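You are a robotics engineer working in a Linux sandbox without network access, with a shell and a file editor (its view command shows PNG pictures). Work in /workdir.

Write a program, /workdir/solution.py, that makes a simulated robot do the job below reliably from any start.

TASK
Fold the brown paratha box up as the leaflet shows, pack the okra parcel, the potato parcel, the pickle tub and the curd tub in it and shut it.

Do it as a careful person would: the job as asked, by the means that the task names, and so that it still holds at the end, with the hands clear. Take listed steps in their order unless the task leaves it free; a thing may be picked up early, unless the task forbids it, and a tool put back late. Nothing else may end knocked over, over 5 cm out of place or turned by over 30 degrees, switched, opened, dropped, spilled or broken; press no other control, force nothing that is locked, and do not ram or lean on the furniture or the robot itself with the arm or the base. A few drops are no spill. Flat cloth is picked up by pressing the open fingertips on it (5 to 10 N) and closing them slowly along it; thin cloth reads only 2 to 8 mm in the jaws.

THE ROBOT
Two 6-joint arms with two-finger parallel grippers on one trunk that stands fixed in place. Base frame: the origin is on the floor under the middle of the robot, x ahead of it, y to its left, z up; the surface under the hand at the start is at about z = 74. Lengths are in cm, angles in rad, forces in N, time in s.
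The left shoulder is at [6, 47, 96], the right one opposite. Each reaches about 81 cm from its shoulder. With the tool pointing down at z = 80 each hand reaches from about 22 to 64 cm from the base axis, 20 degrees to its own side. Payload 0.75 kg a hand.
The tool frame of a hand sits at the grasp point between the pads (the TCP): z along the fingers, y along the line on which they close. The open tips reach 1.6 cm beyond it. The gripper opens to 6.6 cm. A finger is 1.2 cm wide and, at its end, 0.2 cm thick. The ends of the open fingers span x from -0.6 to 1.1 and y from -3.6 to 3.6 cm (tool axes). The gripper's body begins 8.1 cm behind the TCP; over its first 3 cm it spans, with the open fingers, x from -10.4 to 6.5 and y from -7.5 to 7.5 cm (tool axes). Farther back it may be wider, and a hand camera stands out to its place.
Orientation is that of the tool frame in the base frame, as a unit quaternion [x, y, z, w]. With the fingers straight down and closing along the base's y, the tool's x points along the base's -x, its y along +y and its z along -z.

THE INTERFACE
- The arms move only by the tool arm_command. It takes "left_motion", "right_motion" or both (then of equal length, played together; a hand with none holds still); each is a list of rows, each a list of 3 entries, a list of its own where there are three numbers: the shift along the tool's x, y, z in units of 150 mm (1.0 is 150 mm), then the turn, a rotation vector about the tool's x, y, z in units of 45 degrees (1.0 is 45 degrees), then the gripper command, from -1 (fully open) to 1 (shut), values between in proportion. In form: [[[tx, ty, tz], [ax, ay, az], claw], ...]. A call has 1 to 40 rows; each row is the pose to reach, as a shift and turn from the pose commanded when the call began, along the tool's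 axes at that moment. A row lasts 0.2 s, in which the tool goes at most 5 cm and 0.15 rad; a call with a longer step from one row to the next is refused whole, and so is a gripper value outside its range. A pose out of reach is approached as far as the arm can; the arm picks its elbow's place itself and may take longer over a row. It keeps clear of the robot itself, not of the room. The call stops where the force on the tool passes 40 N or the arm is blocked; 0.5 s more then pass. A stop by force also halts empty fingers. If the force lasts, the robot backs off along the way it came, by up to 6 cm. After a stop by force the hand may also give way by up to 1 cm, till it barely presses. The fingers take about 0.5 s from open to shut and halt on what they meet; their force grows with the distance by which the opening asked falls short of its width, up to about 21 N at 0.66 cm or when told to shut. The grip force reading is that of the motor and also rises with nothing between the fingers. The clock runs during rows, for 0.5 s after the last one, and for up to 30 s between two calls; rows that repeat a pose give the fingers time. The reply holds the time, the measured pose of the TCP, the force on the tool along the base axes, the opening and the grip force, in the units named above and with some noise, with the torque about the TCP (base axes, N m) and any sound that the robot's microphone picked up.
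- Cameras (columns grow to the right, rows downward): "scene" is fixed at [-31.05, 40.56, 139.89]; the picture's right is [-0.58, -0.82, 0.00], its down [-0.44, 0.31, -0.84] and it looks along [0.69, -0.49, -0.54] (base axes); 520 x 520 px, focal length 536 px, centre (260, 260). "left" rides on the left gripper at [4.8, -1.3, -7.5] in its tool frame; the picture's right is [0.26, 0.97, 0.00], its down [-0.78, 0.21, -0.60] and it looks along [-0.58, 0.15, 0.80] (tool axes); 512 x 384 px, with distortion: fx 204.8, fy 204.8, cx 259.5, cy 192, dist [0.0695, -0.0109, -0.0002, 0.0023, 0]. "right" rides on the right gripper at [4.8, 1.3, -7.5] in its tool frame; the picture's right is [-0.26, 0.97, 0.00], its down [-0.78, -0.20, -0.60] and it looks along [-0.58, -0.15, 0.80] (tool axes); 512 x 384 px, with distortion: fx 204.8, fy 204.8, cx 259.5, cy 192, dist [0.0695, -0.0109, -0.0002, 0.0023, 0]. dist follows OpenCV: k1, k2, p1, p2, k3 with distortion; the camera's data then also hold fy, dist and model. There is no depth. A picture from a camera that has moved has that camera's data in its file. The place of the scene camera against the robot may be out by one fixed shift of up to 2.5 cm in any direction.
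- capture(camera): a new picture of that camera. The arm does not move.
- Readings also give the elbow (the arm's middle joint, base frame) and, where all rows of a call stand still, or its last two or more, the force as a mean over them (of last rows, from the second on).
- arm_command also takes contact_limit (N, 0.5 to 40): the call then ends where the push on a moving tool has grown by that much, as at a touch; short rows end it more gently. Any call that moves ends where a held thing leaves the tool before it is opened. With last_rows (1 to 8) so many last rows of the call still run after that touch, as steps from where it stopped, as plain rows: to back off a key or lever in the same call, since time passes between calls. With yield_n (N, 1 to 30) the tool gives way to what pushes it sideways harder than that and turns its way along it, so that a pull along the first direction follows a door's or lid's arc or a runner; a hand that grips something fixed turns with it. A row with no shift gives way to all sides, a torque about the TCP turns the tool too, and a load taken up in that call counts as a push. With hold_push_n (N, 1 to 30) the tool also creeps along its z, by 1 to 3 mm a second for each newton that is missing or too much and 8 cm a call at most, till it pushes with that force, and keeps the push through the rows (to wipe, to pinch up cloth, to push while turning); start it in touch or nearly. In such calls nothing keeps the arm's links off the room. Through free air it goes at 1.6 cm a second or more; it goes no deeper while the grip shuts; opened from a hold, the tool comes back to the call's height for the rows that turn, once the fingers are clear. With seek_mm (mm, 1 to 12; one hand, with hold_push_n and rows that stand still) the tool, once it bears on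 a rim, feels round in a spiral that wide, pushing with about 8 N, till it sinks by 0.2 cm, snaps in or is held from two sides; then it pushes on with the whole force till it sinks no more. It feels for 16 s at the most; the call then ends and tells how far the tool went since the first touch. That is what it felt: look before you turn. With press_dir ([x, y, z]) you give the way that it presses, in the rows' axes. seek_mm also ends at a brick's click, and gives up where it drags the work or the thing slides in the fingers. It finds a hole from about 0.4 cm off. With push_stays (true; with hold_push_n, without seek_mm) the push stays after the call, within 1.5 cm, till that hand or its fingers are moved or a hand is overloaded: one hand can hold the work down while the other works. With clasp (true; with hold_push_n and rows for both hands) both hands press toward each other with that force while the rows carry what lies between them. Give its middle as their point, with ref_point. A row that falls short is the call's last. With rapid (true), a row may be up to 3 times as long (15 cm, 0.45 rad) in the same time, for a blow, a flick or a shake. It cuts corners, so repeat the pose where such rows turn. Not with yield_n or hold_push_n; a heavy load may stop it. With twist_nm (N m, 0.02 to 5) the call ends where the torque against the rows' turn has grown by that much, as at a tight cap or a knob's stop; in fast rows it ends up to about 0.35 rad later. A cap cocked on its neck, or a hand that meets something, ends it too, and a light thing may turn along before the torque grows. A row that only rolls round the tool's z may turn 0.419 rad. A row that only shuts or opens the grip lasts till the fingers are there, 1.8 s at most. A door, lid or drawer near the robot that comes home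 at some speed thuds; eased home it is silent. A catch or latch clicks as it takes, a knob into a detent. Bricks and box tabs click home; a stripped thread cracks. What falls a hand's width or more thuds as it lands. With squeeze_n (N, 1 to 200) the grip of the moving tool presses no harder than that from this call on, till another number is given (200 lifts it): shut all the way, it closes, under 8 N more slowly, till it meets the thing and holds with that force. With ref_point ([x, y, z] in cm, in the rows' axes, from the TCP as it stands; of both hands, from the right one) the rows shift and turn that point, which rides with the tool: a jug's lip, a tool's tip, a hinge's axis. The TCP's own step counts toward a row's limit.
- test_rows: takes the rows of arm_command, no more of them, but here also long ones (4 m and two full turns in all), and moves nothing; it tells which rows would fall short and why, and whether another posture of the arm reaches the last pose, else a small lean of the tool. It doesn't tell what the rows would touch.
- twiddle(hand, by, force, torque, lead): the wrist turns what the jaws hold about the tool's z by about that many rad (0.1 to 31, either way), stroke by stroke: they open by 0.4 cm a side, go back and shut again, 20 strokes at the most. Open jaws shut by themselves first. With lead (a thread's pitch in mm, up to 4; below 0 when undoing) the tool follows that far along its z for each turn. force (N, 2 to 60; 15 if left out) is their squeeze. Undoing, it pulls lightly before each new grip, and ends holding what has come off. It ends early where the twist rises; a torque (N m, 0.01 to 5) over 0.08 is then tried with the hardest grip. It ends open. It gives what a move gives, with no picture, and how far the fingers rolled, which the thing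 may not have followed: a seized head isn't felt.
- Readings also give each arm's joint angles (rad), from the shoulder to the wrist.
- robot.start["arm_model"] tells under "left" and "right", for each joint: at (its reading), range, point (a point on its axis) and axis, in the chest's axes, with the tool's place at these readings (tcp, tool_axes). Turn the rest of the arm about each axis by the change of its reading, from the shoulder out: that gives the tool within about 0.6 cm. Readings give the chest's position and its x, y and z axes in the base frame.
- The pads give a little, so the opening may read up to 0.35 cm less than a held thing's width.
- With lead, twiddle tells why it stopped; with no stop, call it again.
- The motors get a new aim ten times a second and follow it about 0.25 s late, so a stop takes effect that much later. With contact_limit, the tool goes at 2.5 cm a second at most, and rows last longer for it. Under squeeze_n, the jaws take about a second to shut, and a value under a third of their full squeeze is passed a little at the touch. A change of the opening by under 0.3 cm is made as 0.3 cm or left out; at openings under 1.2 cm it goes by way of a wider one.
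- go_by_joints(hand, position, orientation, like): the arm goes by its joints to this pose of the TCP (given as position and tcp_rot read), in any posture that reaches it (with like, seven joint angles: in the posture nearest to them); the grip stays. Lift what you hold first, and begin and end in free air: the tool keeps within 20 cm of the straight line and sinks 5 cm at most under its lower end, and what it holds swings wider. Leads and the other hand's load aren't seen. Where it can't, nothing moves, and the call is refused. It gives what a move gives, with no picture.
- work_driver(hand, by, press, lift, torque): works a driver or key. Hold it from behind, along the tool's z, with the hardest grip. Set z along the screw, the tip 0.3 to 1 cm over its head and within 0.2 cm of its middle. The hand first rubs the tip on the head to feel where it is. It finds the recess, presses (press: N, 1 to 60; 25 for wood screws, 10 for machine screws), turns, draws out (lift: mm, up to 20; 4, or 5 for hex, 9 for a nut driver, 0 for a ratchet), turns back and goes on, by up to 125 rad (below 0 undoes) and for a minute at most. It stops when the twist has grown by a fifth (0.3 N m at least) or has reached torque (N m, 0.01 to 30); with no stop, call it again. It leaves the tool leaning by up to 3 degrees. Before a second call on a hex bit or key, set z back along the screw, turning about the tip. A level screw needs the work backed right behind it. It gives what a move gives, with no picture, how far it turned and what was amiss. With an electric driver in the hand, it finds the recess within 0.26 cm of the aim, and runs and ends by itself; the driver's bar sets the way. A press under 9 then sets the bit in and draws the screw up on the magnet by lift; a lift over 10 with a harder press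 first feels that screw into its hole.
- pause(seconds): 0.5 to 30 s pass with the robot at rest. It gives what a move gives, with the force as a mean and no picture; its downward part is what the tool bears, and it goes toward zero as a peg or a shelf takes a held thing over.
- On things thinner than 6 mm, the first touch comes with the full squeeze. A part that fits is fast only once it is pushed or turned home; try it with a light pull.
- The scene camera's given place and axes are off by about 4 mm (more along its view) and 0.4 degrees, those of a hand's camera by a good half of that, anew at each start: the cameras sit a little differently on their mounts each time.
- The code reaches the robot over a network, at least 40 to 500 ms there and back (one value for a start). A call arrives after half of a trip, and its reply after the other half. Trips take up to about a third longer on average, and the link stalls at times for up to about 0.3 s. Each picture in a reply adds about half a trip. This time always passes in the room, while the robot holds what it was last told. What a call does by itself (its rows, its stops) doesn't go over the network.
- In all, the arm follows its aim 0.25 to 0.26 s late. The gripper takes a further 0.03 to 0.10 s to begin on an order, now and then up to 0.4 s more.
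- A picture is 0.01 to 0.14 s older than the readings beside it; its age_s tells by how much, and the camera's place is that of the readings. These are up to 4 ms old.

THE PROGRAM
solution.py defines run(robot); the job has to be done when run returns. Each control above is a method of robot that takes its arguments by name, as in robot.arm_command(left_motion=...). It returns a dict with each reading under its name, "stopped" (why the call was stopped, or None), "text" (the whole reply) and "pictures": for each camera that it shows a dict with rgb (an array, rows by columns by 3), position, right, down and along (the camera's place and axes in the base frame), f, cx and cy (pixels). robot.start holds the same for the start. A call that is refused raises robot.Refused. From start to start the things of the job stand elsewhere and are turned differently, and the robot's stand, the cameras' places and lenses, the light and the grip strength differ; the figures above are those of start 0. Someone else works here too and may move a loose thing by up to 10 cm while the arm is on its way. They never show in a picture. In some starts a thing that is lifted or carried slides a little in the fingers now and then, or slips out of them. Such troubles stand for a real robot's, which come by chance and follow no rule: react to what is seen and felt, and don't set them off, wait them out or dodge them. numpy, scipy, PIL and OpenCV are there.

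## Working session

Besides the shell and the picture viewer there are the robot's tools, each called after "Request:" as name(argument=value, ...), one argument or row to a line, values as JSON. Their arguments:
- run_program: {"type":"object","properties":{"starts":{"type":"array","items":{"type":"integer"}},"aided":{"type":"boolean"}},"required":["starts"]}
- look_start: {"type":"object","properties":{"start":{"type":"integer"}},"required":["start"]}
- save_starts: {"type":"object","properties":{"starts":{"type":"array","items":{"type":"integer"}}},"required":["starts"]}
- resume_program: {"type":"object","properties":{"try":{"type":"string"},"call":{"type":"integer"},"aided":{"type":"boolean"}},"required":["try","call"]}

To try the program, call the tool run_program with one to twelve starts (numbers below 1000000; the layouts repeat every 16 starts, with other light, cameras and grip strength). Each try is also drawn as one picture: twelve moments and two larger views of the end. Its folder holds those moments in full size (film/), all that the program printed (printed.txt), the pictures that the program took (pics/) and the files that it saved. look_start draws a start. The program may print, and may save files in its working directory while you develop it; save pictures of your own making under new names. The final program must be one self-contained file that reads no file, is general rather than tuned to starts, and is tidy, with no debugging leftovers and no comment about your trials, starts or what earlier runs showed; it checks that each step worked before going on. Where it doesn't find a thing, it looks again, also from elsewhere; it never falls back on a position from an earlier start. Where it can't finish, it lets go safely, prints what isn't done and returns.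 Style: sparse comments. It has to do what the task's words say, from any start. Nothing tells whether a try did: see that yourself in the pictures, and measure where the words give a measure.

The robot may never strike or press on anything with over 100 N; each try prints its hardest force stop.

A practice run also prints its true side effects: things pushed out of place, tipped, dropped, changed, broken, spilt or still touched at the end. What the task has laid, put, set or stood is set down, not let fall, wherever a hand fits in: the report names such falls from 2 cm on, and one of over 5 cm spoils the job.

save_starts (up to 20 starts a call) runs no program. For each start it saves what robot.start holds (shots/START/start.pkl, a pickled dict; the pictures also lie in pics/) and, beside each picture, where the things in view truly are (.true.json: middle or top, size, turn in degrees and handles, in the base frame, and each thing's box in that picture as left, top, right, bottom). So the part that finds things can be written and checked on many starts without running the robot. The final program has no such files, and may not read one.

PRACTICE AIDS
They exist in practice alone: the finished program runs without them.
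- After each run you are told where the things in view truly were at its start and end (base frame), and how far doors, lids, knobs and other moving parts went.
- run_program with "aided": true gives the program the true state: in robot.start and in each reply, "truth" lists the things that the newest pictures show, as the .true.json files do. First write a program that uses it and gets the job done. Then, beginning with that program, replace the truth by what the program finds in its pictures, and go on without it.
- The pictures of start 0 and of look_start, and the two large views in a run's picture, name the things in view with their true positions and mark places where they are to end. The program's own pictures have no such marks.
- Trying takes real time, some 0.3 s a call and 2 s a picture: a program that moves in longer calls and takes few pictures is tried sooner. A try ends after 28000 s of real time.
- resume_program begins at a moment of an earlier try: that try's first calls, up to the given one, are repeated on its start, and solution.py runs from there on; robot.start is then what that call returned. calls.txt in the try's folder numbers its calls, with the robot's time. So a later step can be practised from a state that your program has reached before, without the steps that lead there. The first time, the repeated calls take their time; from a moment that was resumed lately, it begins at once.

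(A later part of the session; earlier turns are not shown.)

View /workdir/v/m_s.png

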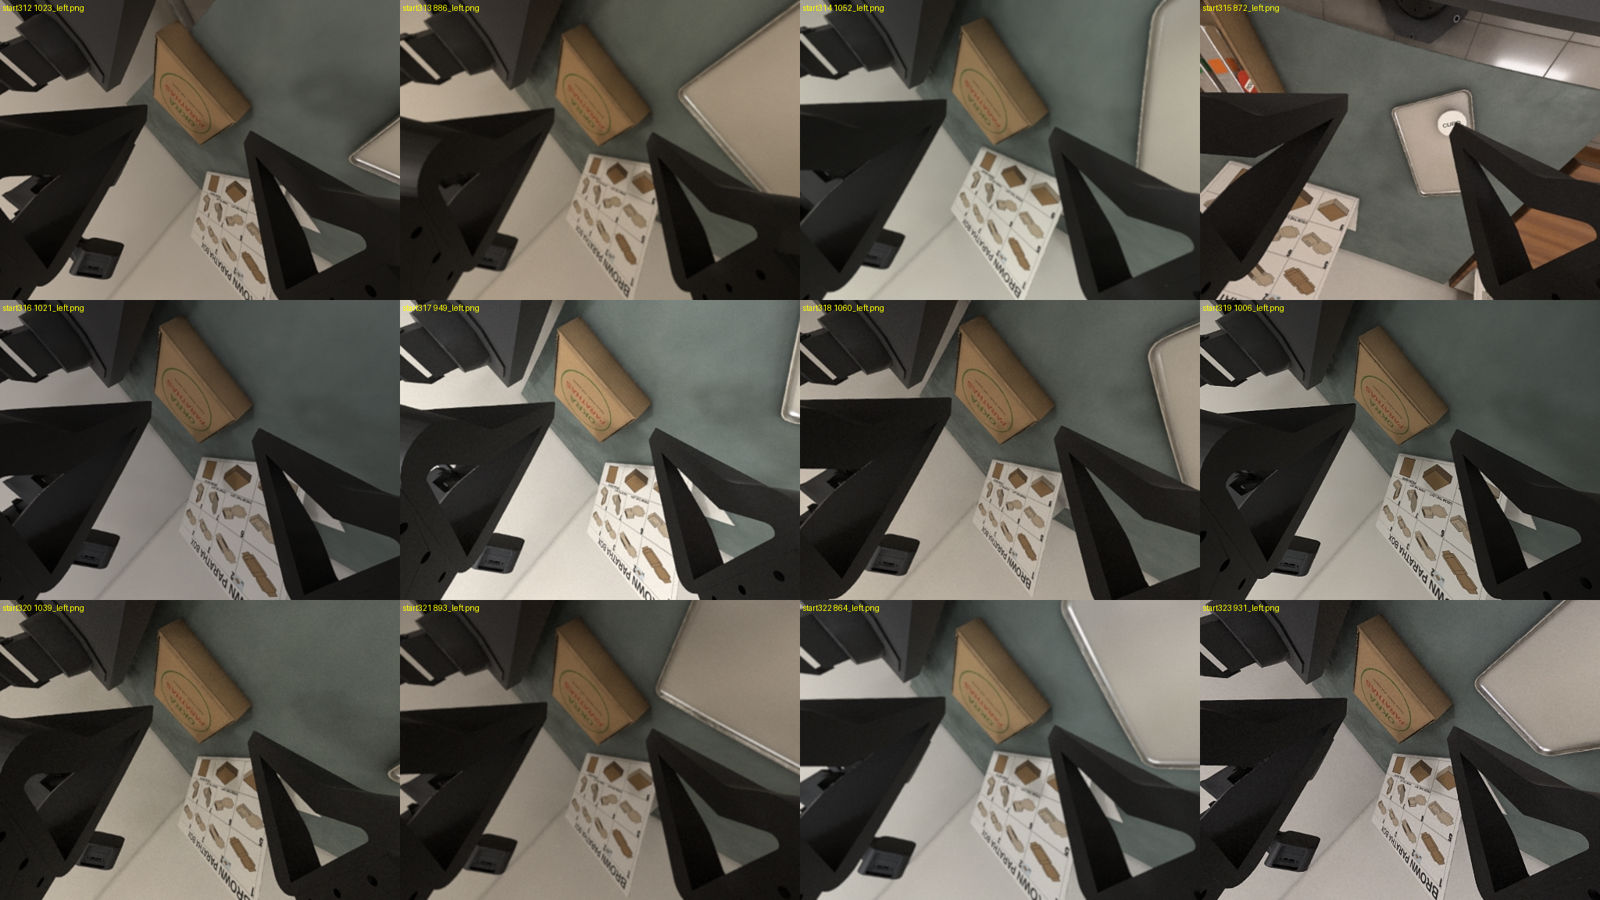

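View /workdir/v/m2_s.png

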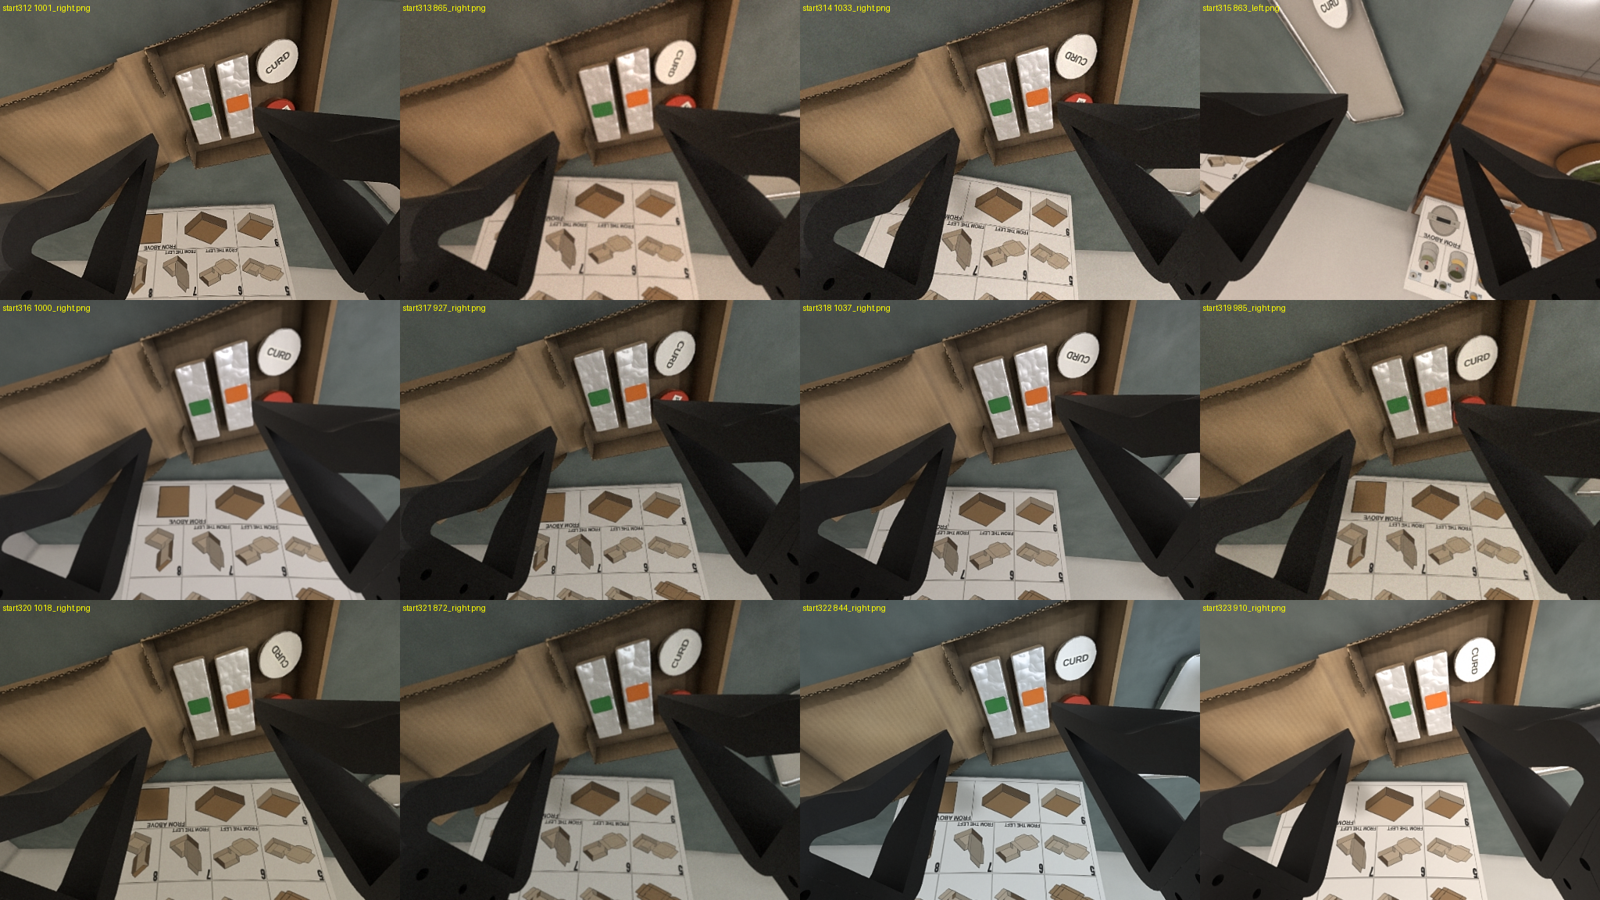

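Request:
run_program(
  starts=[315,324,325,326,327,328,329,330,331,332,333,334],
)

```text
start 315: the program ran to its end; ended at 1631 s after 855 calls; force stops 0; side effects: none; picture: runs/099_start315/film.png
truly, at the start (base frame, cm): brown paratha box middle [41.9, -17.5, 74.1], turned -179.0 degrees; okra parcel middle [46.7, 21.5, 75.6], turned 119.0 degrees; brown paratha box inside top [41.9, -17.7, 74.2], turned -179.0 degrees; potato parcel middle [43.3, 27.4, 75.6], turned 121.0 degrees; pickle tub middle [36.1, 15.2, 75.8], turned 120.0 degrees; curd tub middle [32.5, 21.5, 75.8], turned 120.0 degrees; brown paratha box right front ear middle [29.5, -5.1, 74.1], turned to -0.0 degrees (shut 90.0, open 0.0); brown paratha box front wall middle [41.7, -5.0, 74.1], turned to -0.0 degrees (shut 90.0, open 0.0); brown paratha box right side middle [29.7, -17.7, 74.1], turned to 0.0 degrees (shut 90.0, open 0.0); brown paratha box wall top middle [41.6, -2.1, 74.1], turned to -0.0 degrees (shut 90.0, open 0.0); order tray middle [40.8, 22.1, 74.6], turned 120.0 degrees; brown paratha box inner wall middle [41.6, 0.7, 74.1], turned to -0.0 degrees (shut 90.0, open 0.0); brown paratha box left front ear middle [53.8, -4.7, 74.1], turned to -0.0 degrees (shut 90.0, open 0.0); brown paratha box left side middle [54.1, -17.4, 74.1], turned to 0.0 degrees (shut 90.0, open 0.0); brown paratha box right back ear middle [29.9, -30.2, 74.1], turned to 0.0 degrees (shut 90.0, open 0.0); brown paratha box back wall middle [42.1, -30.1, 74.1], turned to -0.0 degrees (shut 90.0, open 0.0)
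truly, at the end (base frame, cm): brown paratha box inside top [33.3, -21.2, 74.2], turned -161.0 degrees; brown paratha box right back ear middle [29.9, -32.5, 76.7], turned to 89.5 degrees (shut 90.0, open 0.0); order tray middle [40.8, 22.1, 74.6], turned 120.0 degrees; brown paratha box back wall middle [36.5, -30.6, 76.7], turned to 87.8 degrees (shut 90.0, open 0.0); brown paratha box right lid wing middle [24.8, -24.2, 77.1], turned to 96.4 degrees (shut 90.0, open 0.0); brown paratha box right side middle [24.1, -24.2, 76.7], turned to 89.3 degrees (shut 90.0, open 0.0); brown paratha box lid middle [33.4, -21.6, 79.2], turned to 93.1 degrees (shut 90.0, open 0.0); brown paratha box left side middle [42.3, -18.0, 76.7], turned to 89.9 degrees (shut 90.0, open 0.0)
truly, parts that move: brown paratha box right front ear turns from 90 (shut) to 0 (open) degrees: -0 at the start, -80.3 to 115.9 on the way, 89.6 at the end; brown paratha box front wall turns from 90 (shut) to 0 (open) degrees: -0 at the start, -2 to 90.5 on the way, 89.5 at the end; brown paratha box right side turns from 90 (shut) to 0 (open) degrees: 0 at the start, 0 to 165 on the way, 89.3 at the end; brown paratha box wall top turns from 90 (shut) to 0 (open) degrees: -0 at the start, -0.2 to 88 on the way, 85.5 at the end; brown paratha box inner wall turns from 90 (shut) to 0 (open) degrees: -0 at the start, -0.1 to 143 on the way, 93.7 at the end; brown paratha box left front ear turns from 90 (shut) to 0 (open) degrees: -0 at the start, -79.9 to 132.9 on the way, 89.6 at the end; brown paratha box left side turns from 90 (shut) to 0 (open) degrees: 0 at the start, 0 to 166.2 on the way, 89.9 at the end; brown paratha box right back ear turns from 90 (shut) to 0 (open) degrees: 0 at the start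, -81.1 to 172 on the way, 89.5 at the end
The box is folded, packed and shut.

start 324: the program ran to its end; ended at 1619 s after 1077 calls; force stops 0; side effects: none; picture: runs/099_start324/film.png
truly, at the start (base frame, cm): brown paratha box middle [43.6, -25.6, 74.1], turned 175.0 degrees; okra parcel middle [63.8, 14.5, 75.6], turned 148.0 degrees; brown paratha box inside top [43.6, -25.7, 74.2], turned 175.0 degrees; potato parcel middle [58.0, 18.1, 75.6], turned 149.0 degrees; pickle tub middle [57.6, 3.9, 75.8], turned 149.0 degrees; curd tub middle [51.4, 7.7, 75.8], turned 149.0 degrees; brown paratha box right front ear middle [32.6, -11.9, 74.1], turned to -0.0 degrees (shut 90.0, open 0.0); brown paratha box front wall middle [44.7, -13.1, 74.1], turned to -0.0 degrees (shut 90.0, open 0.0); brown paratha box wall top middle [45.0, -10.3, 74.1], turned to -0.0 degrees (shut 90.0, open 0.0); brown paratha box inner wall middle [45.2, -7.5, 74.1], turned to -0.0 degrees (shut 90.0, open 0.0); brown paratha box right side middle [31.4, -24.5, 74.1], turned to 0.0 degrees (shut 90.0, open 0.0); brown paratha box left front ear middle [56.9, -14.1, 74.1], turned to -0.0 degrees (shut 90.0, open 0.0); brown paratha box right back ear middle [30.3, -37.0, 74.1], turned to 0.0 degrees (shut 90.0, open 0.0); brown paratha box left side middle [55.8, -26.7, 74.1], turned to 0.0 degrees (shut 90.0, open 0.0); brown paratha box back wall middle [42.5, -38.1, 74.1], turned to -0.0 degrees (shut 90.0, open 0.0); order tray middle [58.4, 12.2, 74.6], turned 149.0 degrees
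truly, at the end (base frame, cm): brown paratha box inside top [35.3, -25.4, 74.2], turned -160.0 degrees; brown paratha box right back ear middle [32.3, -36.8, 76.7], turned to 89.5 degrees (shut 90.0, open 0.0); brown paratha box back wall middle [38.8, -34.7, 76.7], turned to 87.7 degrees (shut 90.0, open 0.0); brown paratha box right lid wing middle [26.9, -28.6, 77.3], turned to 96.2 degrees (shut 90.0, open 0.0); brown paratha box right side middle [26.3, -28.6, 76.7], turned to 89.4 degrees (shut 90.0, open 0.0); brown paratha box lid middle [35.5, -25.8, 79.4], turned to 91.9 degrees (shut 90.0, open 0.0); brown paratha box left side middle [44.3, -21.9, 76.7], turned to 90.0 degrees (shut 90.0, open 0.0); brown paratha box wall top middle [31.9, -16.1, 79.3], turned to 85.2 degrees (shut 90.0, open 0.0); okra tiffin tier middle [52.3, 62.5, 76.4], turned -90.0 degrees; brown paratha box lid flap middle [32.1, -16.7, 77.2], turned to 87.9 degrees (shut 90.0, open 0.0); brown paratha box front wall middle [31.8, -15.9, 76.7], turned to 89.5 degrees (shut 90.0, open 0.0)
truly, parts that move: brown paratha box right front ear turns from 90 (shut) to 0 (open) degrees: -0 at the start, -74.5 to 137 on the way, 89.6 at the end; brown paratha box front wall turns from 90 (shut) to 0 (open) degrees: -0 at the start, -0.8 to 90.5 on the way, 89.5 at the end; brown paratha box wall top turns from 90 (shut) to 0 (open) degrees: -0 at the start, -0.1 to 88.2 on the way, 85.2 at the end; brown paratha box inner wall turns from 90 (shut) to 0 (open) degrees: -0 at the start, -0.1 to 150.5 on the way, 94 at the end; brown paratha box right side turns from 90 (shut) to 0 (open) degrees: 0 at the start, 0 to 163.5 on the way, 89.4 at the end; brown paratha box left front ear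 turns from 90 (shut) to 0 (open) degrees: -0 at the start, -77.9 to 136 on the way, 89.6 at the end; brown paratha box right back ear turns from 90 (shut) to 0 (open) degrees: 0 at the start, -78.9 to 172 on the way, 89.5 at the end; brown paratha box left side turns from 90 (shut) to 0 (open) degrees: 0 at the start, 0 to 165.6 on the way, 90 at the end
The box is folded, packed and shut.

start 325: the program ran to its end; ended at 1427 s after 862 calls; force stops 0; side effects: none; picture: runs/099_start325/film.png
truly, at the start (base frame, cm): brown paratha box middle [49.7, -27.2, 74.1], turned -171.0 degrees; okra parcel middle [58.0, 9.8, 75.6], turned 136.0 degrees; brown paratha box inside top [49.8, -27.3, 74.2], turned -171.0 degrees; potato parcel middle [53.0, 14.5, 75.6], turned 138.0 degrees; pickle tub middle [49.8, 0.7, 75.8], turned 137.0 degrees; curd tub middle [44.5, 5.5, 75.8], turned 137.0 degrees; brown paratha box right front ear middle [35.7, -16.7, 74.1], turned to -0.0 degrees (shut 90.0, open 0.0); brown paratha box right side middle [37.7, -29.2, 74.1], turned to 0.0 degrees (shut 90.0, open 0.0); order tray middle [52.2, 8.6, 74.6], turned 137.0 degrees; brown paratha box front wall middle [47.7, -14.8, 74.1], turned to -0.0 degrees (shut 90.0, open 0.0); brown paratha box wall top middle [47.3, -12.0, 74.1], turned to -0.0 degrees (shut 90.0, open 0.0); brown paratha box inner wall middle [46.9, -9.2, 74.1], turned to -0.0 degrees (shut 90.0, open 0.0); brown paratha box right back ear middle [39.7, -41.5, 74.1], turned to 0.0 degrees (shut 90.0, open 0.0); brown paratha box back wall middle [51.7, -39.6, 74.1], turned to -0.0 degrees (shut 90.0, open 0.0); brown paratha box left front ear middle [59.8, -12.8, 74.1],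 turned to -0.0 degrees (shut 90.0, open 0.0); brown paratha box left side middle [61.8, -25.3, 74.1], turned to 0.0 degrees (shut 90.0, open 0.0)
truly, at the end (base frame, cm): brown paratha box inside top [34.6, -25.4, 74.2], turned -160.0 degrees; brown paratha box right back ear middle [31.4, -36.8, 76.7], turned to 89.6 degrees (shut 90.0, open 0.0); brown paratha box back wall middle [37.9, -34.7, 76.7], turned to 87.8 degrees (shut 90.0, open 0.0); brown paratha box right lid wing middle [26.2, -28.5, 77.1], turned to 98.8 degrees (shut 90.0, open 0.0); brown paratha box right side middle [25.5, -28.5, 76.7], turned to 89.3 degrees (shut 90.0, open 0.0); brown paratha box lid middle [34.7, -25.8, 79.2], turned to 92.9 degrees (shut 90.0, open 0.0); brown paratha box left side middle [43.6, -22.0, 76.7], turned to 89.3 degrees (shut 90.0, open 0.0); okra tiffin tier middle [52.3, 62.5, 76.4], turned -90.0 degrees; brown paratha box wall top middle [31.2, -16.1, 79.3], turned to 86.2 degrees (shut 90.0, open 0.0); brown paratha box lid flap middle [31.4, -16.7, 76.9], turned to 87.0 degrees (shut 90.0, open 0.0); brown paratha box inner wall middle [31.3, -16.4, 76.8], turned to 93.0 degrees (shut 90.0, open 0.0); brown paratha box front wall middle [31.1, -15.9, 76.7], turned to 89.5 degrees (shut 90.0, open 0.0)
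truly, parts that move: brown paratha box right front ear turns from 90 (shut) to 0 (open) degrees: -0 at the start, -77.1 to 136.2 on the way, 89.6 at the end; brown paratha box right side turns from 90 (shut) to 0 (open) degrees: 0 at the start, 0 to 164.7 on the way, 89.3 at the end; brown paratha box front wall turns from 90 (shut) to 0 (open) degrees: -0 at the start, -2.3 to 90.5 on the way, 89.5 at the end; brown paratha box wall top turns from 90 (shut) to 0 (open) degrees: -0 at the start, -0.4 to 88.4 on the way, 86.2 at the end; brown paratha box inner wall turns from 90 (shut) to 0 (open) degrees: -0 at the start, -0.1 to 150 on the way, 93 at the end; brown paratha box right back ear turns from 90 (shut) to 0 (open) degrees: 0 at the start, -82 to 172 on the way, 89.6 at the end; brown paratha box back wall turns from 90 (shut) to 0 (open) degrees: -0 at the start, -2.1 to 87.8 on the way, 87.8 at the end; brown paratha box left front ear turns from 90 (shut) to 0 (open) degrees: -0 at the start, -76.6 to 134.3 on the way, 89.6 at the end
The box is folded, packed and shut.

start 326: the program ran to its end; ended at 1457 s after 879 calls; force stops 0; side effects: none; picture: runs/099_start326/film.png
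truly, at the start (base frame, cm): brown paratha box middle [38.6, -13.0, 74.1], turned 173.0 degrees; okra parcel middle [44.7, 30.8, 75.6], turned -138.0 degrees; brown paratha box inside top [38.6, -13.2, 74.2], turned 173.0 degrees; potato parcel middle [39.7, 26.2, 75.6], turned -136.0 degrees; pickle tub middle [53.2, 21.9, 75.8], turned -137.0 degrees; curd tub middle [47.9, 17.0, 75.8], turned -137.0 degrees; brown paratha box right side middle [26.5, -11.6, 74.1], turned to 0.0 degrees (shut 90.0, open 0.0); brown paratha box front wall middle [40.1, -0.6, 74.1], turned to -0.0 degrees (shut 90.0, open 0.0); brown paratha box right front ear middle [28.0, 1.0, 74.1], turned to -0.0 degrees (shut 90.0, open 0.0); brown paratha box back wall middle [37.1, -25.5, 74.1], turned to -0.0 degrees (shut 90.0, open 0.0); brown paratha box right back ear middle [25.0, -24.0, 74.1], turned to 0.0 degrees (shut 90.0, open 0.0); brown paratha box wall top middle [40.4, 2.3, 74.1], turned to -0.0 degrees (shut 90.0, open 0.0); brown paratha box left side middle [50.7, -14.5, 74.1], turned to 0.0 degrees (shut 90.0, open 0.0); brown paratha box inner wall middle [40.8, 5.0, 74.1], turned to -0.0 degrees (shut 90.0, open 0.0); brown paratha box left front ear middle [52.2, -1.9, 74.1], turned to -0.0 degrees (shut 90.0, open 0.0); order tray middle [45.5, 25.0, 74.6], turned -137.0 degrees
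truly, at the end (base frame, cm): brown paratha box inside top [35.3, -24.4, 74.2], turned -162.0 degrees; brown paratha box right back ear middle [31.7, -35.7, 76.7], turned to 89.6 degrees (shut 90.0, open 0.0); brown paratha box back wall middle [38.4, -33.9, 76.7], turned to 87.8 degrees (shut 90.0, open 0.0); order tray middle [45.5, 25.0, 74.6], turned -137.0 degrees; brown paratha box right lid wing middle [26.8, -27.2, 77.1], turned to 98.0 degrees (shut 90.0, open 0.0); brown paratha box right side middle [26.1, -27.2, 76.7], turned to 89.3 degrees (shut 90.0, open 0.0); brown paratha box lid middle [35.5, -24.8, 79.2], turned to 92.9 degrees (shut 90.0, open 0.0); brown paratha box left side middle [44.4, -21.3, 76.7], turned to 89.6 degrees (shut 90.0, open 0.0); brown paratha box wall top middle [32.3, -15.0, 79.3], turned to 85.8 degrees (shut 90.0, open 0.0); brown paratha box lid flap middle [32.5, -15.6, 76.9], turned to 87.0 degrees (shut 90.0, open 0.0); brown paratha box inner wall middle [32.4, -15.3, 76.8], turned to 93.4 degrees (shut 90.0, open 0.0)
truly, parts that move: brown paratha box right side turns from 90 (shut) to 0 (open) degrees: 0 at the start, 0 to 164.5 on the way, 89.3 at the end; brown paratha box front wall turns from 90 (shut) to 0 (open) degrees: -0 at the start, -1.1 to 90.5 on the way, 89.5 at the end; brown paratha box right front ear turns from 90 (shut) to 0 (open) degrees: -0 at the start, -76 to 126.3 on the way, 89.6 at the end; brown paratha box back wall turns from 90 (shut) to 0 (open) degrees: -0 at the start, -1.2 to 87.8 on the way, 87.8 at the end; brown paratha box right back ear turns from 90 (shut) to 0 (open) degrees: 0 at the start, -82 to 172 on the way, 89.6 at the end; brown paratha box wall top turns from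 90 (shut) to 0 (open) degrees: -0 at the start, -0.1 to 88.2 on the way, 85.8 at the end; brown paratha box left side turns from 90 (shut) to 0 (open) degrees: 0 at the start, 0 to 165.7 on the way, 89.6 at the end; brown paratha box inner wall turns from 90 (shut) to 0 (open) degrees: -0 at the start, -0.1 to 149.9 on the way, 93.4 at the end
The box is folded, packed and shut.

start 327: the program ran to its end; ended at 1536 s after 803 calls; force stops 0; side effects: none; picture: runs/099_start327/film.png
truly, at the start (base frame, cm): brown paratha box middle [33.8, -26.0, 74.1], turned 155.0 degrees; okra parcel middle [48.6, 15.2, 75.6], turned 179.0 degrees; brown paratha box inside top [33.8, -26.1, 74.2], turned 155.0 degrees; potato parcel middle [41.8, 15.3, 75.6], turned -179.0 degrees; pickle tub middle [48.7, 2.9, 75.8], turned 180.0 degrees; curd tub middle [41.5, 3.0, 75.8], turned 180.0 degrees; brown paratha box right front ear middle [28.1, -9.4, 74.1], turned to -0.0 degrees (shut 90.0, open 0.0); brown paratha box front wall middle [39.1, -14.6, 74.1], turned to -0.0 degrees (shut 90.0, open 0.0); brown paratha box wall top middle [40.3, -12.0, 74.1], turned to -0.0 degrees (shut 90.0, open 0.0); order tray middle [45.2, 10.5, 74.6], turned 180.0 degrees; brown paratha box inner wall middle [41.5, -9.5, 74.1], turned to -0.0 degrees (shut 90.0, open 0.0); brown paratha box right side middle [22.7, -20.9, 74.1], turned to 0.0 degrees (shut 90.0, open 0.0); brown paratha box left front ear middle [50.2, -19.6, 74.1], turned to -0.0 degrees (shut 90.0, open 0.0); brown paratha box left side middle [44.9, -31.1, 74.1], turned to -0.0 degrees (shut 90.0, open 0.0); brown paratha box right back ear middle [17.5, -32.2, 74.1], turned to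 0.0 degrees (shut 90.0, open 0.0); brown paratha box back wall middle [28.5, -37.4, 74.1], turned to -0.0 degrees (shut 90.0, open 0.0)
truly, at the end (base frame, cm): brown paratha box middle [33.0, -20.5, 74.1], turned -159.0 degrees; brown paratha box inside top [33.1, -20.7, 74.2], turned -159.0 degrees; brown paratha box right back ear middle [30.1, -32.1, 76.7], turned to 89.6 degrees (shut 90.0, open 0.0); brown paratha box back wall middle [36.6, -29.9, 76.7], turned to 87.8 degrees (shut 90.0, open 0.0); brown paratha box right lid wing middle [24.7, -23.9, 77.1], turned to 96.3 degrees (shut 90.0, open 0.0); brown paratha box right side middle [24.0, -24.0, 76.7], turned to 89.3 degrees (shut 90.0, open 0.0); brown paratha box lid middle [33.2, -21.1, 79.2], turned to 92.9 degrees (shut 90.0, open 0.0); order tray middle [45.2, 10.5, 74.6], turned 180.0 degrees; tiffin lid middle [54.6, 60.5, 75.3], turned -90.0 degrees; brown paratha box left side middle [42.0, -17.1, 76.7], turned to 89.8 degrees (shut 90.0, open 0.0)
truly, parts that move: brown paratha box right front ear turns from 90 (shut) to 0 (open) degrees: -0 at the start, -78.3 to 114.2 on the way, 89.6 at the end; brown paratha box front wall turns from 90 (shut) to 0 (open) degrees: -0 at the start, -1.7 to 90.5 on the way, 89.5 at the end; brown paratha box wall top turns from 90 (shut) to 0 (open) degrees: -0 at the start, -0.1 to 88.3 on the way, 85.6 at the end; brown paratha box inner wall turns from 90 (shut) to 0 (open) degrees: -0 at the start, -0.1 to 150.8 on the way, 93.6 at the end; brown paratha box right side turns from 90 (shut) to 0 (open) degrees: 0 at the start, 0 to 165.1 on the way, 89.3 at the end; brown paratha box left front ear turns from 90 (shut) to 0 (open) degrees: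 -0 at the start, -79.7 to 133.5 on the way, 89.6 at the end; brown paratha box left side turns from 90 (shut) to 0 (open) degrees: -0 at the start, -0 to 165.9 on the way, 89.8 at the end; brown paratha box right back ear turns from 90 (shut) to 0 (open) degrees: 0 at the start, -82 to 172 on the way, 89.6 at the end
The box is folded, packed and shut.

start 328: the program ran to its end; ended at 1403 s after 885 calls; force stops 0; side effects: none; picture: runs/099_start328/film.png
truly, at the start (base frame, cm): brown paratha box middle [42.5, -11.5, 74.1], turned 164.0 degrees; okra parcel middle [57.1, 20.8, 75.7], turned 146.0 degrees; brown paratha box inside top [42.5, -11.6, 74.2], turned 164.0 degrees; potato parcel middle [51.4, 24.6, 75.7], turned 148.0 degrees; pickle tub middle [50.6, 10.4, 76.0], turned 147.0 degrees; curd tub middle [44.6, 14.4, 76.0], turned 147.0 degrees; brown paratha box right side middle [30.7, -8.2, 74.1], turned to 0.0 degrees (shut 90.0, open 0.0); brown paratha box right front ear middle [34.2, 3.9, 74.1], turned to -0.0 degrees (shut 90.0, open 0.0); brown paratha box front wall middle [45.9, 0.6, 74.1], turned to -0.0 degrees (shut 90.0, open 0.0); brown paratha box wall top middle [46.6, 3.3, 74.1], turned to -0.0 degrees (shut 90.0, open 0.0); brown paratha box right back ear middle [27.4, -20.3, 74.1], turned to 0.0 degrees (shut 90.0, open 0.0); brown paratha box inner wall middle [47.4, 6.0, 74.1], turned to -0.0 degrees (shut 90.0, open 0.0); brown paratha box back wall middle [39.1, -23.6, 74.1], turned to 0.0 degrees (shut 90.0, open 0.0); order tray middle [51.7, 18.7, 74.8], turned 147.0 degrees; brown paratha box left side middle [54.3, -14.8, 74.1], turned to 0.0 degrees (shut 90.0, open 0.0); brown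 paratha box left front ear middle [57.6, -2.6, 74.1], turned to -0.0 degrees (shut 90.0, open 0.0)
truly, at the end (base frame, cm): brown paratha box middle [33.5, -21.5, 74.1], turned -161.0 degrees; brown paratha box inside top [33.6, -21.6, 74.2], turned -161.0 degrees; brown paratha box right back ear middle [30.3, -33.0, 76.7], turned to 89.5 degrees (shut 90.0, open 0.0); brown paratha box back wall middle [36.9, -31.0, 76.7], turned to 87.8 degrees (shut 90.0, open 0.0); brown paratha box right lid wing middle [25.1, -24.7, 76.9], turned to 96.4 degrees (shut 90.0, open 0.0); brown paratha box right side middle [24.4, -24.7, 76.7], turned to 89.4 degrees (shut 90.0, open 0.0); brown paratha box lid middle [33.7, -22.0, 79.0], turned to 93.8 degrees (shut 90.0, open 0.0); order tray middle [50.8, 18.6, 74.6], turned 144.0 degrees; brown paratha box left side middle [42.6, -18.3, 76.7], turned to 89.8 degrees (shut 90.0, open 0.0)
truly, parts that move: brown paratha box right side turns from 90 (shut) to 0 (open) degrees: 0 at the start, 0 to 165.3 on the way, 89.4 at the end; brown paratha box right front ear turns from 90 (shut) to 0 (open) degrees: -0 at the start, -77.1 to 122 on the way, 89.6 at the end; brown paratha box front wall turns from 90 (shut) to 0 (open) degrees: -0 at the start, -3.1 to 90.5 on the way, 89.5 at the end; brown paratha box wall top turns from 90 (shut) to 0 (open) degrees: -0 at the start, -0.1 to 88.8 on the way, 86.1 at the end; brown paratha box right back ear turns from 90 (shut) to 0 (open) degrees: 0 at the start, -82 to 172 on the way, 89.5 at the end; brown paratha box inner wall turns from 90 (shut) to 0 (open) degrees: -0 at the start, -0.1 to 152.1 on the way, 93.1 at the end; brown paratha box back wall turns from 90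 (shut) to 0 (open) degrees: 0 at the start, -1.2 to 90.5 on the way, 87.8 at the end; brown paratha box left side turns from 90 (shut) to 0 (open) degrees: 0 at the start, 0 to 165.8 on the way, 89.8 at the end
The box is folded, packed and shut.

start 329: the program ran to its end; ended at 1702 s after 921 calls; force stops 0; side effects: none; picture: runs/099_start329/film.png
truly, at the start (base frame, cm): brown paratha box middle [27.0, -28.3, 74.1], turned 167.0 degrees; okra parcel middle [51.3, 7.6, 75.6], turned 110.0 degrees; brown paratha box inside top [27.0, -28.4, 74.2], turned 167.0 degrees; potato parcel middle [48.8, 13.9, 75.6], turned 112.0 degrees; pickle tub middle [39.9, 2.9, 75.8], turned 111.0 degrees; curd tub middle [37.3, 9.6, 75.8], turned 111.0 degrees; brown paratha box front wall middle [29.9, -16.1, 74.1], turned to -0.0 degrees (shut 90.0, open 0.0); brown paratha box wall top middle [30.6, -13.3, 74.1], turned to -0.0 degrees (shut 90.0, open 0.0); brown paratha box inner wall middle [31.2, -10.6, 74.1], turned to -0.0 degrees (shut 90.0, open 0.0); order tray middle [45.6, 9.0, 74.6], turned 111.0 degrees; brown paratha box left front ear middle [41.8, -18.8, 74.1], turned to -0.0 degrees (shut 90.0, open 0.0); brown paratha box right front ear middle [18.1, -13.1, 74.1], turned to -0.0 degrees (shut 90.0, open 0.0); brown paratha box left side middle [38.9, -31.1, 74.1], turned to 0.0 degrees (shut 90.0, open 0.0); brown paratha box right side middle [15.1, -25.4, 74.1], turned to -0.0 degrees (shut 90.0, open 0.0); brown paratha box back wall middle [24.1, -40.5, 74.1], turned to -0.0 degrees (shut 90.0, open 0.0); brown paratha box left back ear middle [35.9, -43.3, 74.1], turned to 0.0 degrees (shut 90.0, open 0.0)
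truly, at the end (base frame, cm): brown paratha box inside top [32.2, -19.2, 74.2], turned -159.0 degrees; brown paratha box back wall middle [35.7, -28.5, 76.7], turned to 87.7 degrees (shut 90.0, open 0.0); okra tiffin tier middle [37.3, 62.5, 76.4], turned -90.0 degrees; brown paratha box right lid wing middle [23.8, -22.4, 77.2], turned to 96.7 degrees (shut 90.0, open 0.0); brown paratha box right side middle [23.2, -22.5, 76.7], turned to 89.2 degrees (shut 90.0, open 0.0); brown paratha box lid middle [32.4, -19.6, 79.3], turned to 92.4 degrees (shut 90.0, open 0.0); tiffin lid middle [49.6, 60.5, 75.3], turned -90.0 degrees; order tray middle [45.6, 9.0, 74.6], turned 111.0 degrees; leaflet middle [64.8, -31.6, 87.3], turned -88.0 degrees; tiffin handle middle [59.6, 58.5, 76.4], turned -90.0 degrees
truly, parts that move: brown paratha box front wall turns from 90 (shut) to 0 (open) degrees: -0 at the start, -1.1 to 90.5 on the way, 89.5 at the end; brown paratha box wall top turns from 90 (shut) to 0 (open) degrees: -0 at the start, -0.9 to 88.2 on the way, 85.7 at the end; brown paratha box inner wall turns from 90 (shut) to 0 (open) degrees: -0 at the start, -0 to 145.7 on the way, 93.5 at the end; brown paratha box left front ear turns from 90 (shut) to 0 (open) degrees: -0 at the start, -77.8 to 130 on the way, 89.6 at the end; brown paratha box right front ear turns from 90 (shut) to 0 (open) degrees: -0 at the start, -76 to 130.7 on the way, 89.6 at the end; brown paratha box left side turns from 90 (shut) to 0 (open) degrees: 0 at the start, 0 to 165.4 on the way, 89.7 at the end; brown paratha box right side turns from 90 (shut) to 0 (open) degrees: -0 at the start, -0 to 164.4 on the way, 89.2 at the end; brown paratha box back wall turns from 90 (shut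) to 0 (open) degrees: -0 at the start, -1.3 to 90.5 on the way, 87.7 at the end
The box is folded, packed and shut.

start 330: the program ran to its end; ended at 1381 s after 887 calls; force stops 0; side effects: none; picture: runs/099_start330/film.png
truly, at the start (base frame, cm): brown paratha box middle [33.2, -27.6, 74.1], turned 152.0 degrees; okra parcel middle [41.5, 15.9, 75.6], turned -102.0 degrees; brown paratha box inside top [33.1, -27.7, 74.2], turned 152.0 degrees; potato parcel middle [40.1, 9.2, 75.6], turned -100.0 degrees; pickle tub middle [53.6, 13.6, 75.8], turned -101.0 degrees; curd tub middle [52.1, 6.6, 75.8], turned -101.0 degrees; order tray middle [45.5, 11.6, 74.6], turned -101.0 degrees; brown paratha box right front ear middle [28.3, -10.7, 74.1], turned to -0.0 degrees (shut 90.0, open 0.0); brown paratha box wall top middle [40.4, -14.0, 74.1], turned to -0.0 degrees (shut 90.0, open 0.0); brown paratha box front wall middle [39.0, -16.5, 74.1], turned to -0.0 degrees (shut 90.0, open 0.0); brown paratha box inner wall middle [41.7, -11.5, 74.1], turned to -0.0 degrees (shut 90.0, open 0.0); brown paratha box right side middle [22.4, -21.9, 74.1], turned to 0.0 degrees (shut 90.0, open 0.0); brown paratha box left front ear middle [49.8, -22.1, 74.1], turned to -0.0 degrees (shut 90.0, open 0.0); brown paratha box left side middle [43.9, -33.3, 74.1], turned to 0.0 degrees (shut 90.0, open 0.0); brown paratha box right back ear middle [16.5, -32.9, 74.1], turned to 0.0 degrees (shut 90.0, open 0.0); brown paratha box back wall middle [27.3, -38.7, 74.1], turned to -0.0 degrees (shut 90.0, open 0.0)
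truly, at the end (base frame, cm): brown paratha box inside top [32.8, -19.0, 74.2], turned -165.0 degrees; brown paratha box back wall middle [35.4, -28.6, 76.7], turned to 87.8 degrees (shut 90.0, open 0.0); okra tiffin tier middle [37.3, 62.5, 76.4], turned -90.0 degrees; brown paratha box right lid wing middle [24.0, -21.5, 76.9], turned to 94.6 degrees (shut 90.0, open 0.0); brown paratha box lid middle [32.9, -19.4, 79.0], turned to 93.7 degrees (shut 90.0, open 0.0); brown paratha box right side middle [23.5, -21.4, 76.7], turned to 89.4 degrees (shut 90.0, open 0.0); tiffin lid middle [49.6, 60.5, 75.3], turned -90.0 degrees; order tray middle [45.5, 11.6, 74.6], turned -101.0 degrees; leaflet middle [64.9, -34.0, 87.3], turned -104.0 degrees; tiffin handle middle [59.6, 58.5, 76.4], turned -90.0 degrees
truly, parts that move: brown paratha box right front ear turns from 90 (shut) to 0 (open) degrees: -0 at the start, -77.4 to 134 on the way, 89.6 at the end; brown paratha box wall top turns from 90 (shut) to 0 (open) degrees: -0 at the start, -0.5 to 88.1 on the way, 85.8 at the end; brown paratha box front wall turns from 90 (shut) to 0 (open) degrees: -0 at the start, -4 to 90.5 on the way, 89.5 at the end; brown paratha box inner wall turns from 90 (shut) to 0 (open) degrees: -0 at the start, -1.2 to 147.2 on the way, 93.3 at the end; brown paratha box right side turns from 90 (shut) to 0 (open) degrees: 0 at the start, 0 to 166.3 on the way, 89.4 at the end; brown paratha box left front ear turns from 90 (shut) to 0 (open) degrees: -0 at the start, -77.6 to 133.2 on the way, 89.6 at the end; brown paratha box left side turns from 90 (shut) to 0 (open) degrees: 0 at the start, 0 to 165.4 on the way, 89.5 at the end; brown paratha box right back ear turns from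 90 (shut) to 0 (open) degrees: 0 at the start, -81.9 to 172 on the way, 89.6 at the end
The box is folded, packed and shut.

start 331: the program ran to its end; ended at 1479 s after 870 calls; force stops 0; side effects: none; picture: runs/099_start331/film.png
truly, at the start (base frame, cm): brown paratha box middle [41.9, -17.5, 74.1], turned -179.0 degrees; okra parcel middle [46.7, 21.5, 75.6], turned 119.0 degrees; brown paratha box inside top [41.9, -17.7, 74.2], turned -179.0 degrees; potato parcel middle [43.3, 27.4, 75.6], turned 121.0 degrees; pickle tub middle [36.1, 15.2, 75.8], turned 120.0 degrees; curd tub middle [32.5, 21.5, 75.8], turned 120.0 degrees; order tray middle [40.8, 22.1, 74.6], turned 120.0 degrees; brown paratha box inner wall middle [41.6, 0.7, 74.1], turned to -0.0 degrees (shut 90.0, open 0.0); brown paratha box right front ear middle [29.5, -5.1, 74.1], turned to -0.0 degrees (shut 90.0, open 0.0); brown paratha box right side middle [29.7, -17.7, 74.1], turned to 0.0 degrees (shut 90.0, open 0.0); brown paratha box front wall middle [41.7, -5.0, 74.1], turned to -0.0 degrees (shut 90.0, open 0.0); brown paratha box wall top middle [41.6, -2.1, 74.1], turned to -0.0 degrees (shut 90.0, open 0.0); brown paratha box right back ear middle [29.9, -30.2, 74.1], turned to 0.0 degrees (shut 90.0, open 0.0); brown paratha box back wall middle [42.1, -30.1, 74.1], turned to -0.0 degrees (shut 90.0, open 0.0); brown paratha box left front ear middle [53.8, -4.7, 74.1], turned to -0.0 degrees (shut 90.0, open 0.0); brown paratha box left side middle [54.1, -17.4, 74.1], turned to 0.0 degrees (shut 90.0, open 0.0)
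truly, at the end (base frame, cm): brown paratha box inside top [33.7, -22.7, 74.2], turned -161.0 degrees; brown paratha box right back ear middle [30.4, -34.0, 76.7], turned to 89.5 degrees (shut 90.0, open 0.0); brown paratha box back wall middle [37.0, -32.1, 76.7], turned to 87.8 degrees (shut 90.0, open 0.0); order tray middle [40.8, 22.1, 74.6], turned 120.0 degrees; brown paratha box right lid wing middle [25.2, -25.7, 77.1], turned to 97.0 degrees (shut 90.0, open 0.0); brown paratha box right side middle [24.6, -25.7, 76.7], turned to 89.3 degrees (shut 90.0, open 0.0); brown paratha box lid middle [33.8, -23.1, 79.2], turned to 93.1 degrees (shut 90.0, open 0.0); brown paratha box left side middle [42.7, -19.4, 76.7], turned to 89.6 degrees (shut 90.0, open 0.0); brown paratha box wall top middle [30.5, -13.4, 79.3], turned to 85.9 degrees (shut 90.0, open 0.0)
truly, parts that move: brown paratha box inner wall turns from 90 (shut) to 0 (open) degrees: -0 at the start, -0.2 to 152.9 on the way, 93.3 at the end; brown paratha box right front ear turns from 90 (shut) to 0 (open) degrees: -0 at the start, -77 to 125.7 on the way, 89.6 at the end; brown paratha box right side turns from 90 (shut) to 0 (open) degrees: 0 at the start, 0 to 164.7 on the way, 89.3 at the end; brown paratha box front wall turns from 90 (shut) to 0 (open) degrees: -0 at the start, -2.5 to 90.5 on the way, 89.5 at the end; brown paratha box wall top turns from 90 (shut) to 0 (open) degrees: -0 at the start, -0.2 to 88.4 on the way, 85.9 at the end; brown paratha box right back ear turns from 90 (shut) to 0 (open) degrees: 0 at the start, -82 to 172 on the way, 89.5 at the end; brown paratha box back wall turns from 90 (shut) to 0 (open) degrees: -0 at the start, -1.5 to 90.5 on the way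, 87.8 at the end; brown paratha box left front ear turns from 90 (shut) to 0 (open) degrees: -0 at the start, -80.1 to 133.5 on the way, 89.6 at the end
The box is folded, packed and shut.

start 332: the program ran to its end; ended at 1546 s after 1025 calls; force stops 2, the hardest at 40 N; side effects: none; picture: runs/099_start332/film.png
truly, at the start (base frame, cm): brown paratha box middle [27.9, -9.9, 74.1], turned 164.0 degrees; okra parcel middle [41.0, 19.6, 75.6], turned 84.0 degrees; brown paratha box inside top [27.9, -10.1, 74.2], turned 164.0 degrees; potato parcel middle [41.6, 26.4, 75.6], turned 86.0 degrees; pickle tub middle [28.7, 20.6, 75.8], turned 85.0 degrees; curd tub middle [29.4, 27.7, 75.8], turned 85.0 degrees; brown paratha box front wall middle [31.3, 2.2, 74.1], turned to -0.0 degrees (shut 90.0, open 0.0); brown paratha box left front ear middle [43.1, -1.1, 74.1], turned to -0.0 degrees (shut 90.0, open 0.0); brown paratha box wall top middle [32.1, 4.9, 74.1], turned to -0.0 degrees (shut 90.0, open 0.0); brown paratha box left side middle [39.7, -13.3, 74.1], turned to 0.0 degrees (shut 90.0, open 0.0); brown paratha box inner wall middle [32.8, 7.6, 74.1], turned to -0.0 degrees (shut 90.0, open 0.0); order tray middle [36.5, 23.4, 74.6], turned 85.0 degrees; brown paratha box back wall middle [24.5, -22.0, 74.1], turned to -0.0 degrees (shut 90.0, open 0.0); brown paratha box left back ear middle [36.2, -25.3, 74.1], turned to 0.0 degrees (shut 90.0, open 0.0); leaflet middle [65.5, -22.2, 87.3], turned -84.0 degrees; brown paratha box lid middle [21.2, -33.8, 74.1], turned to 0.0 degrees (shut 90.0, open 0.0)
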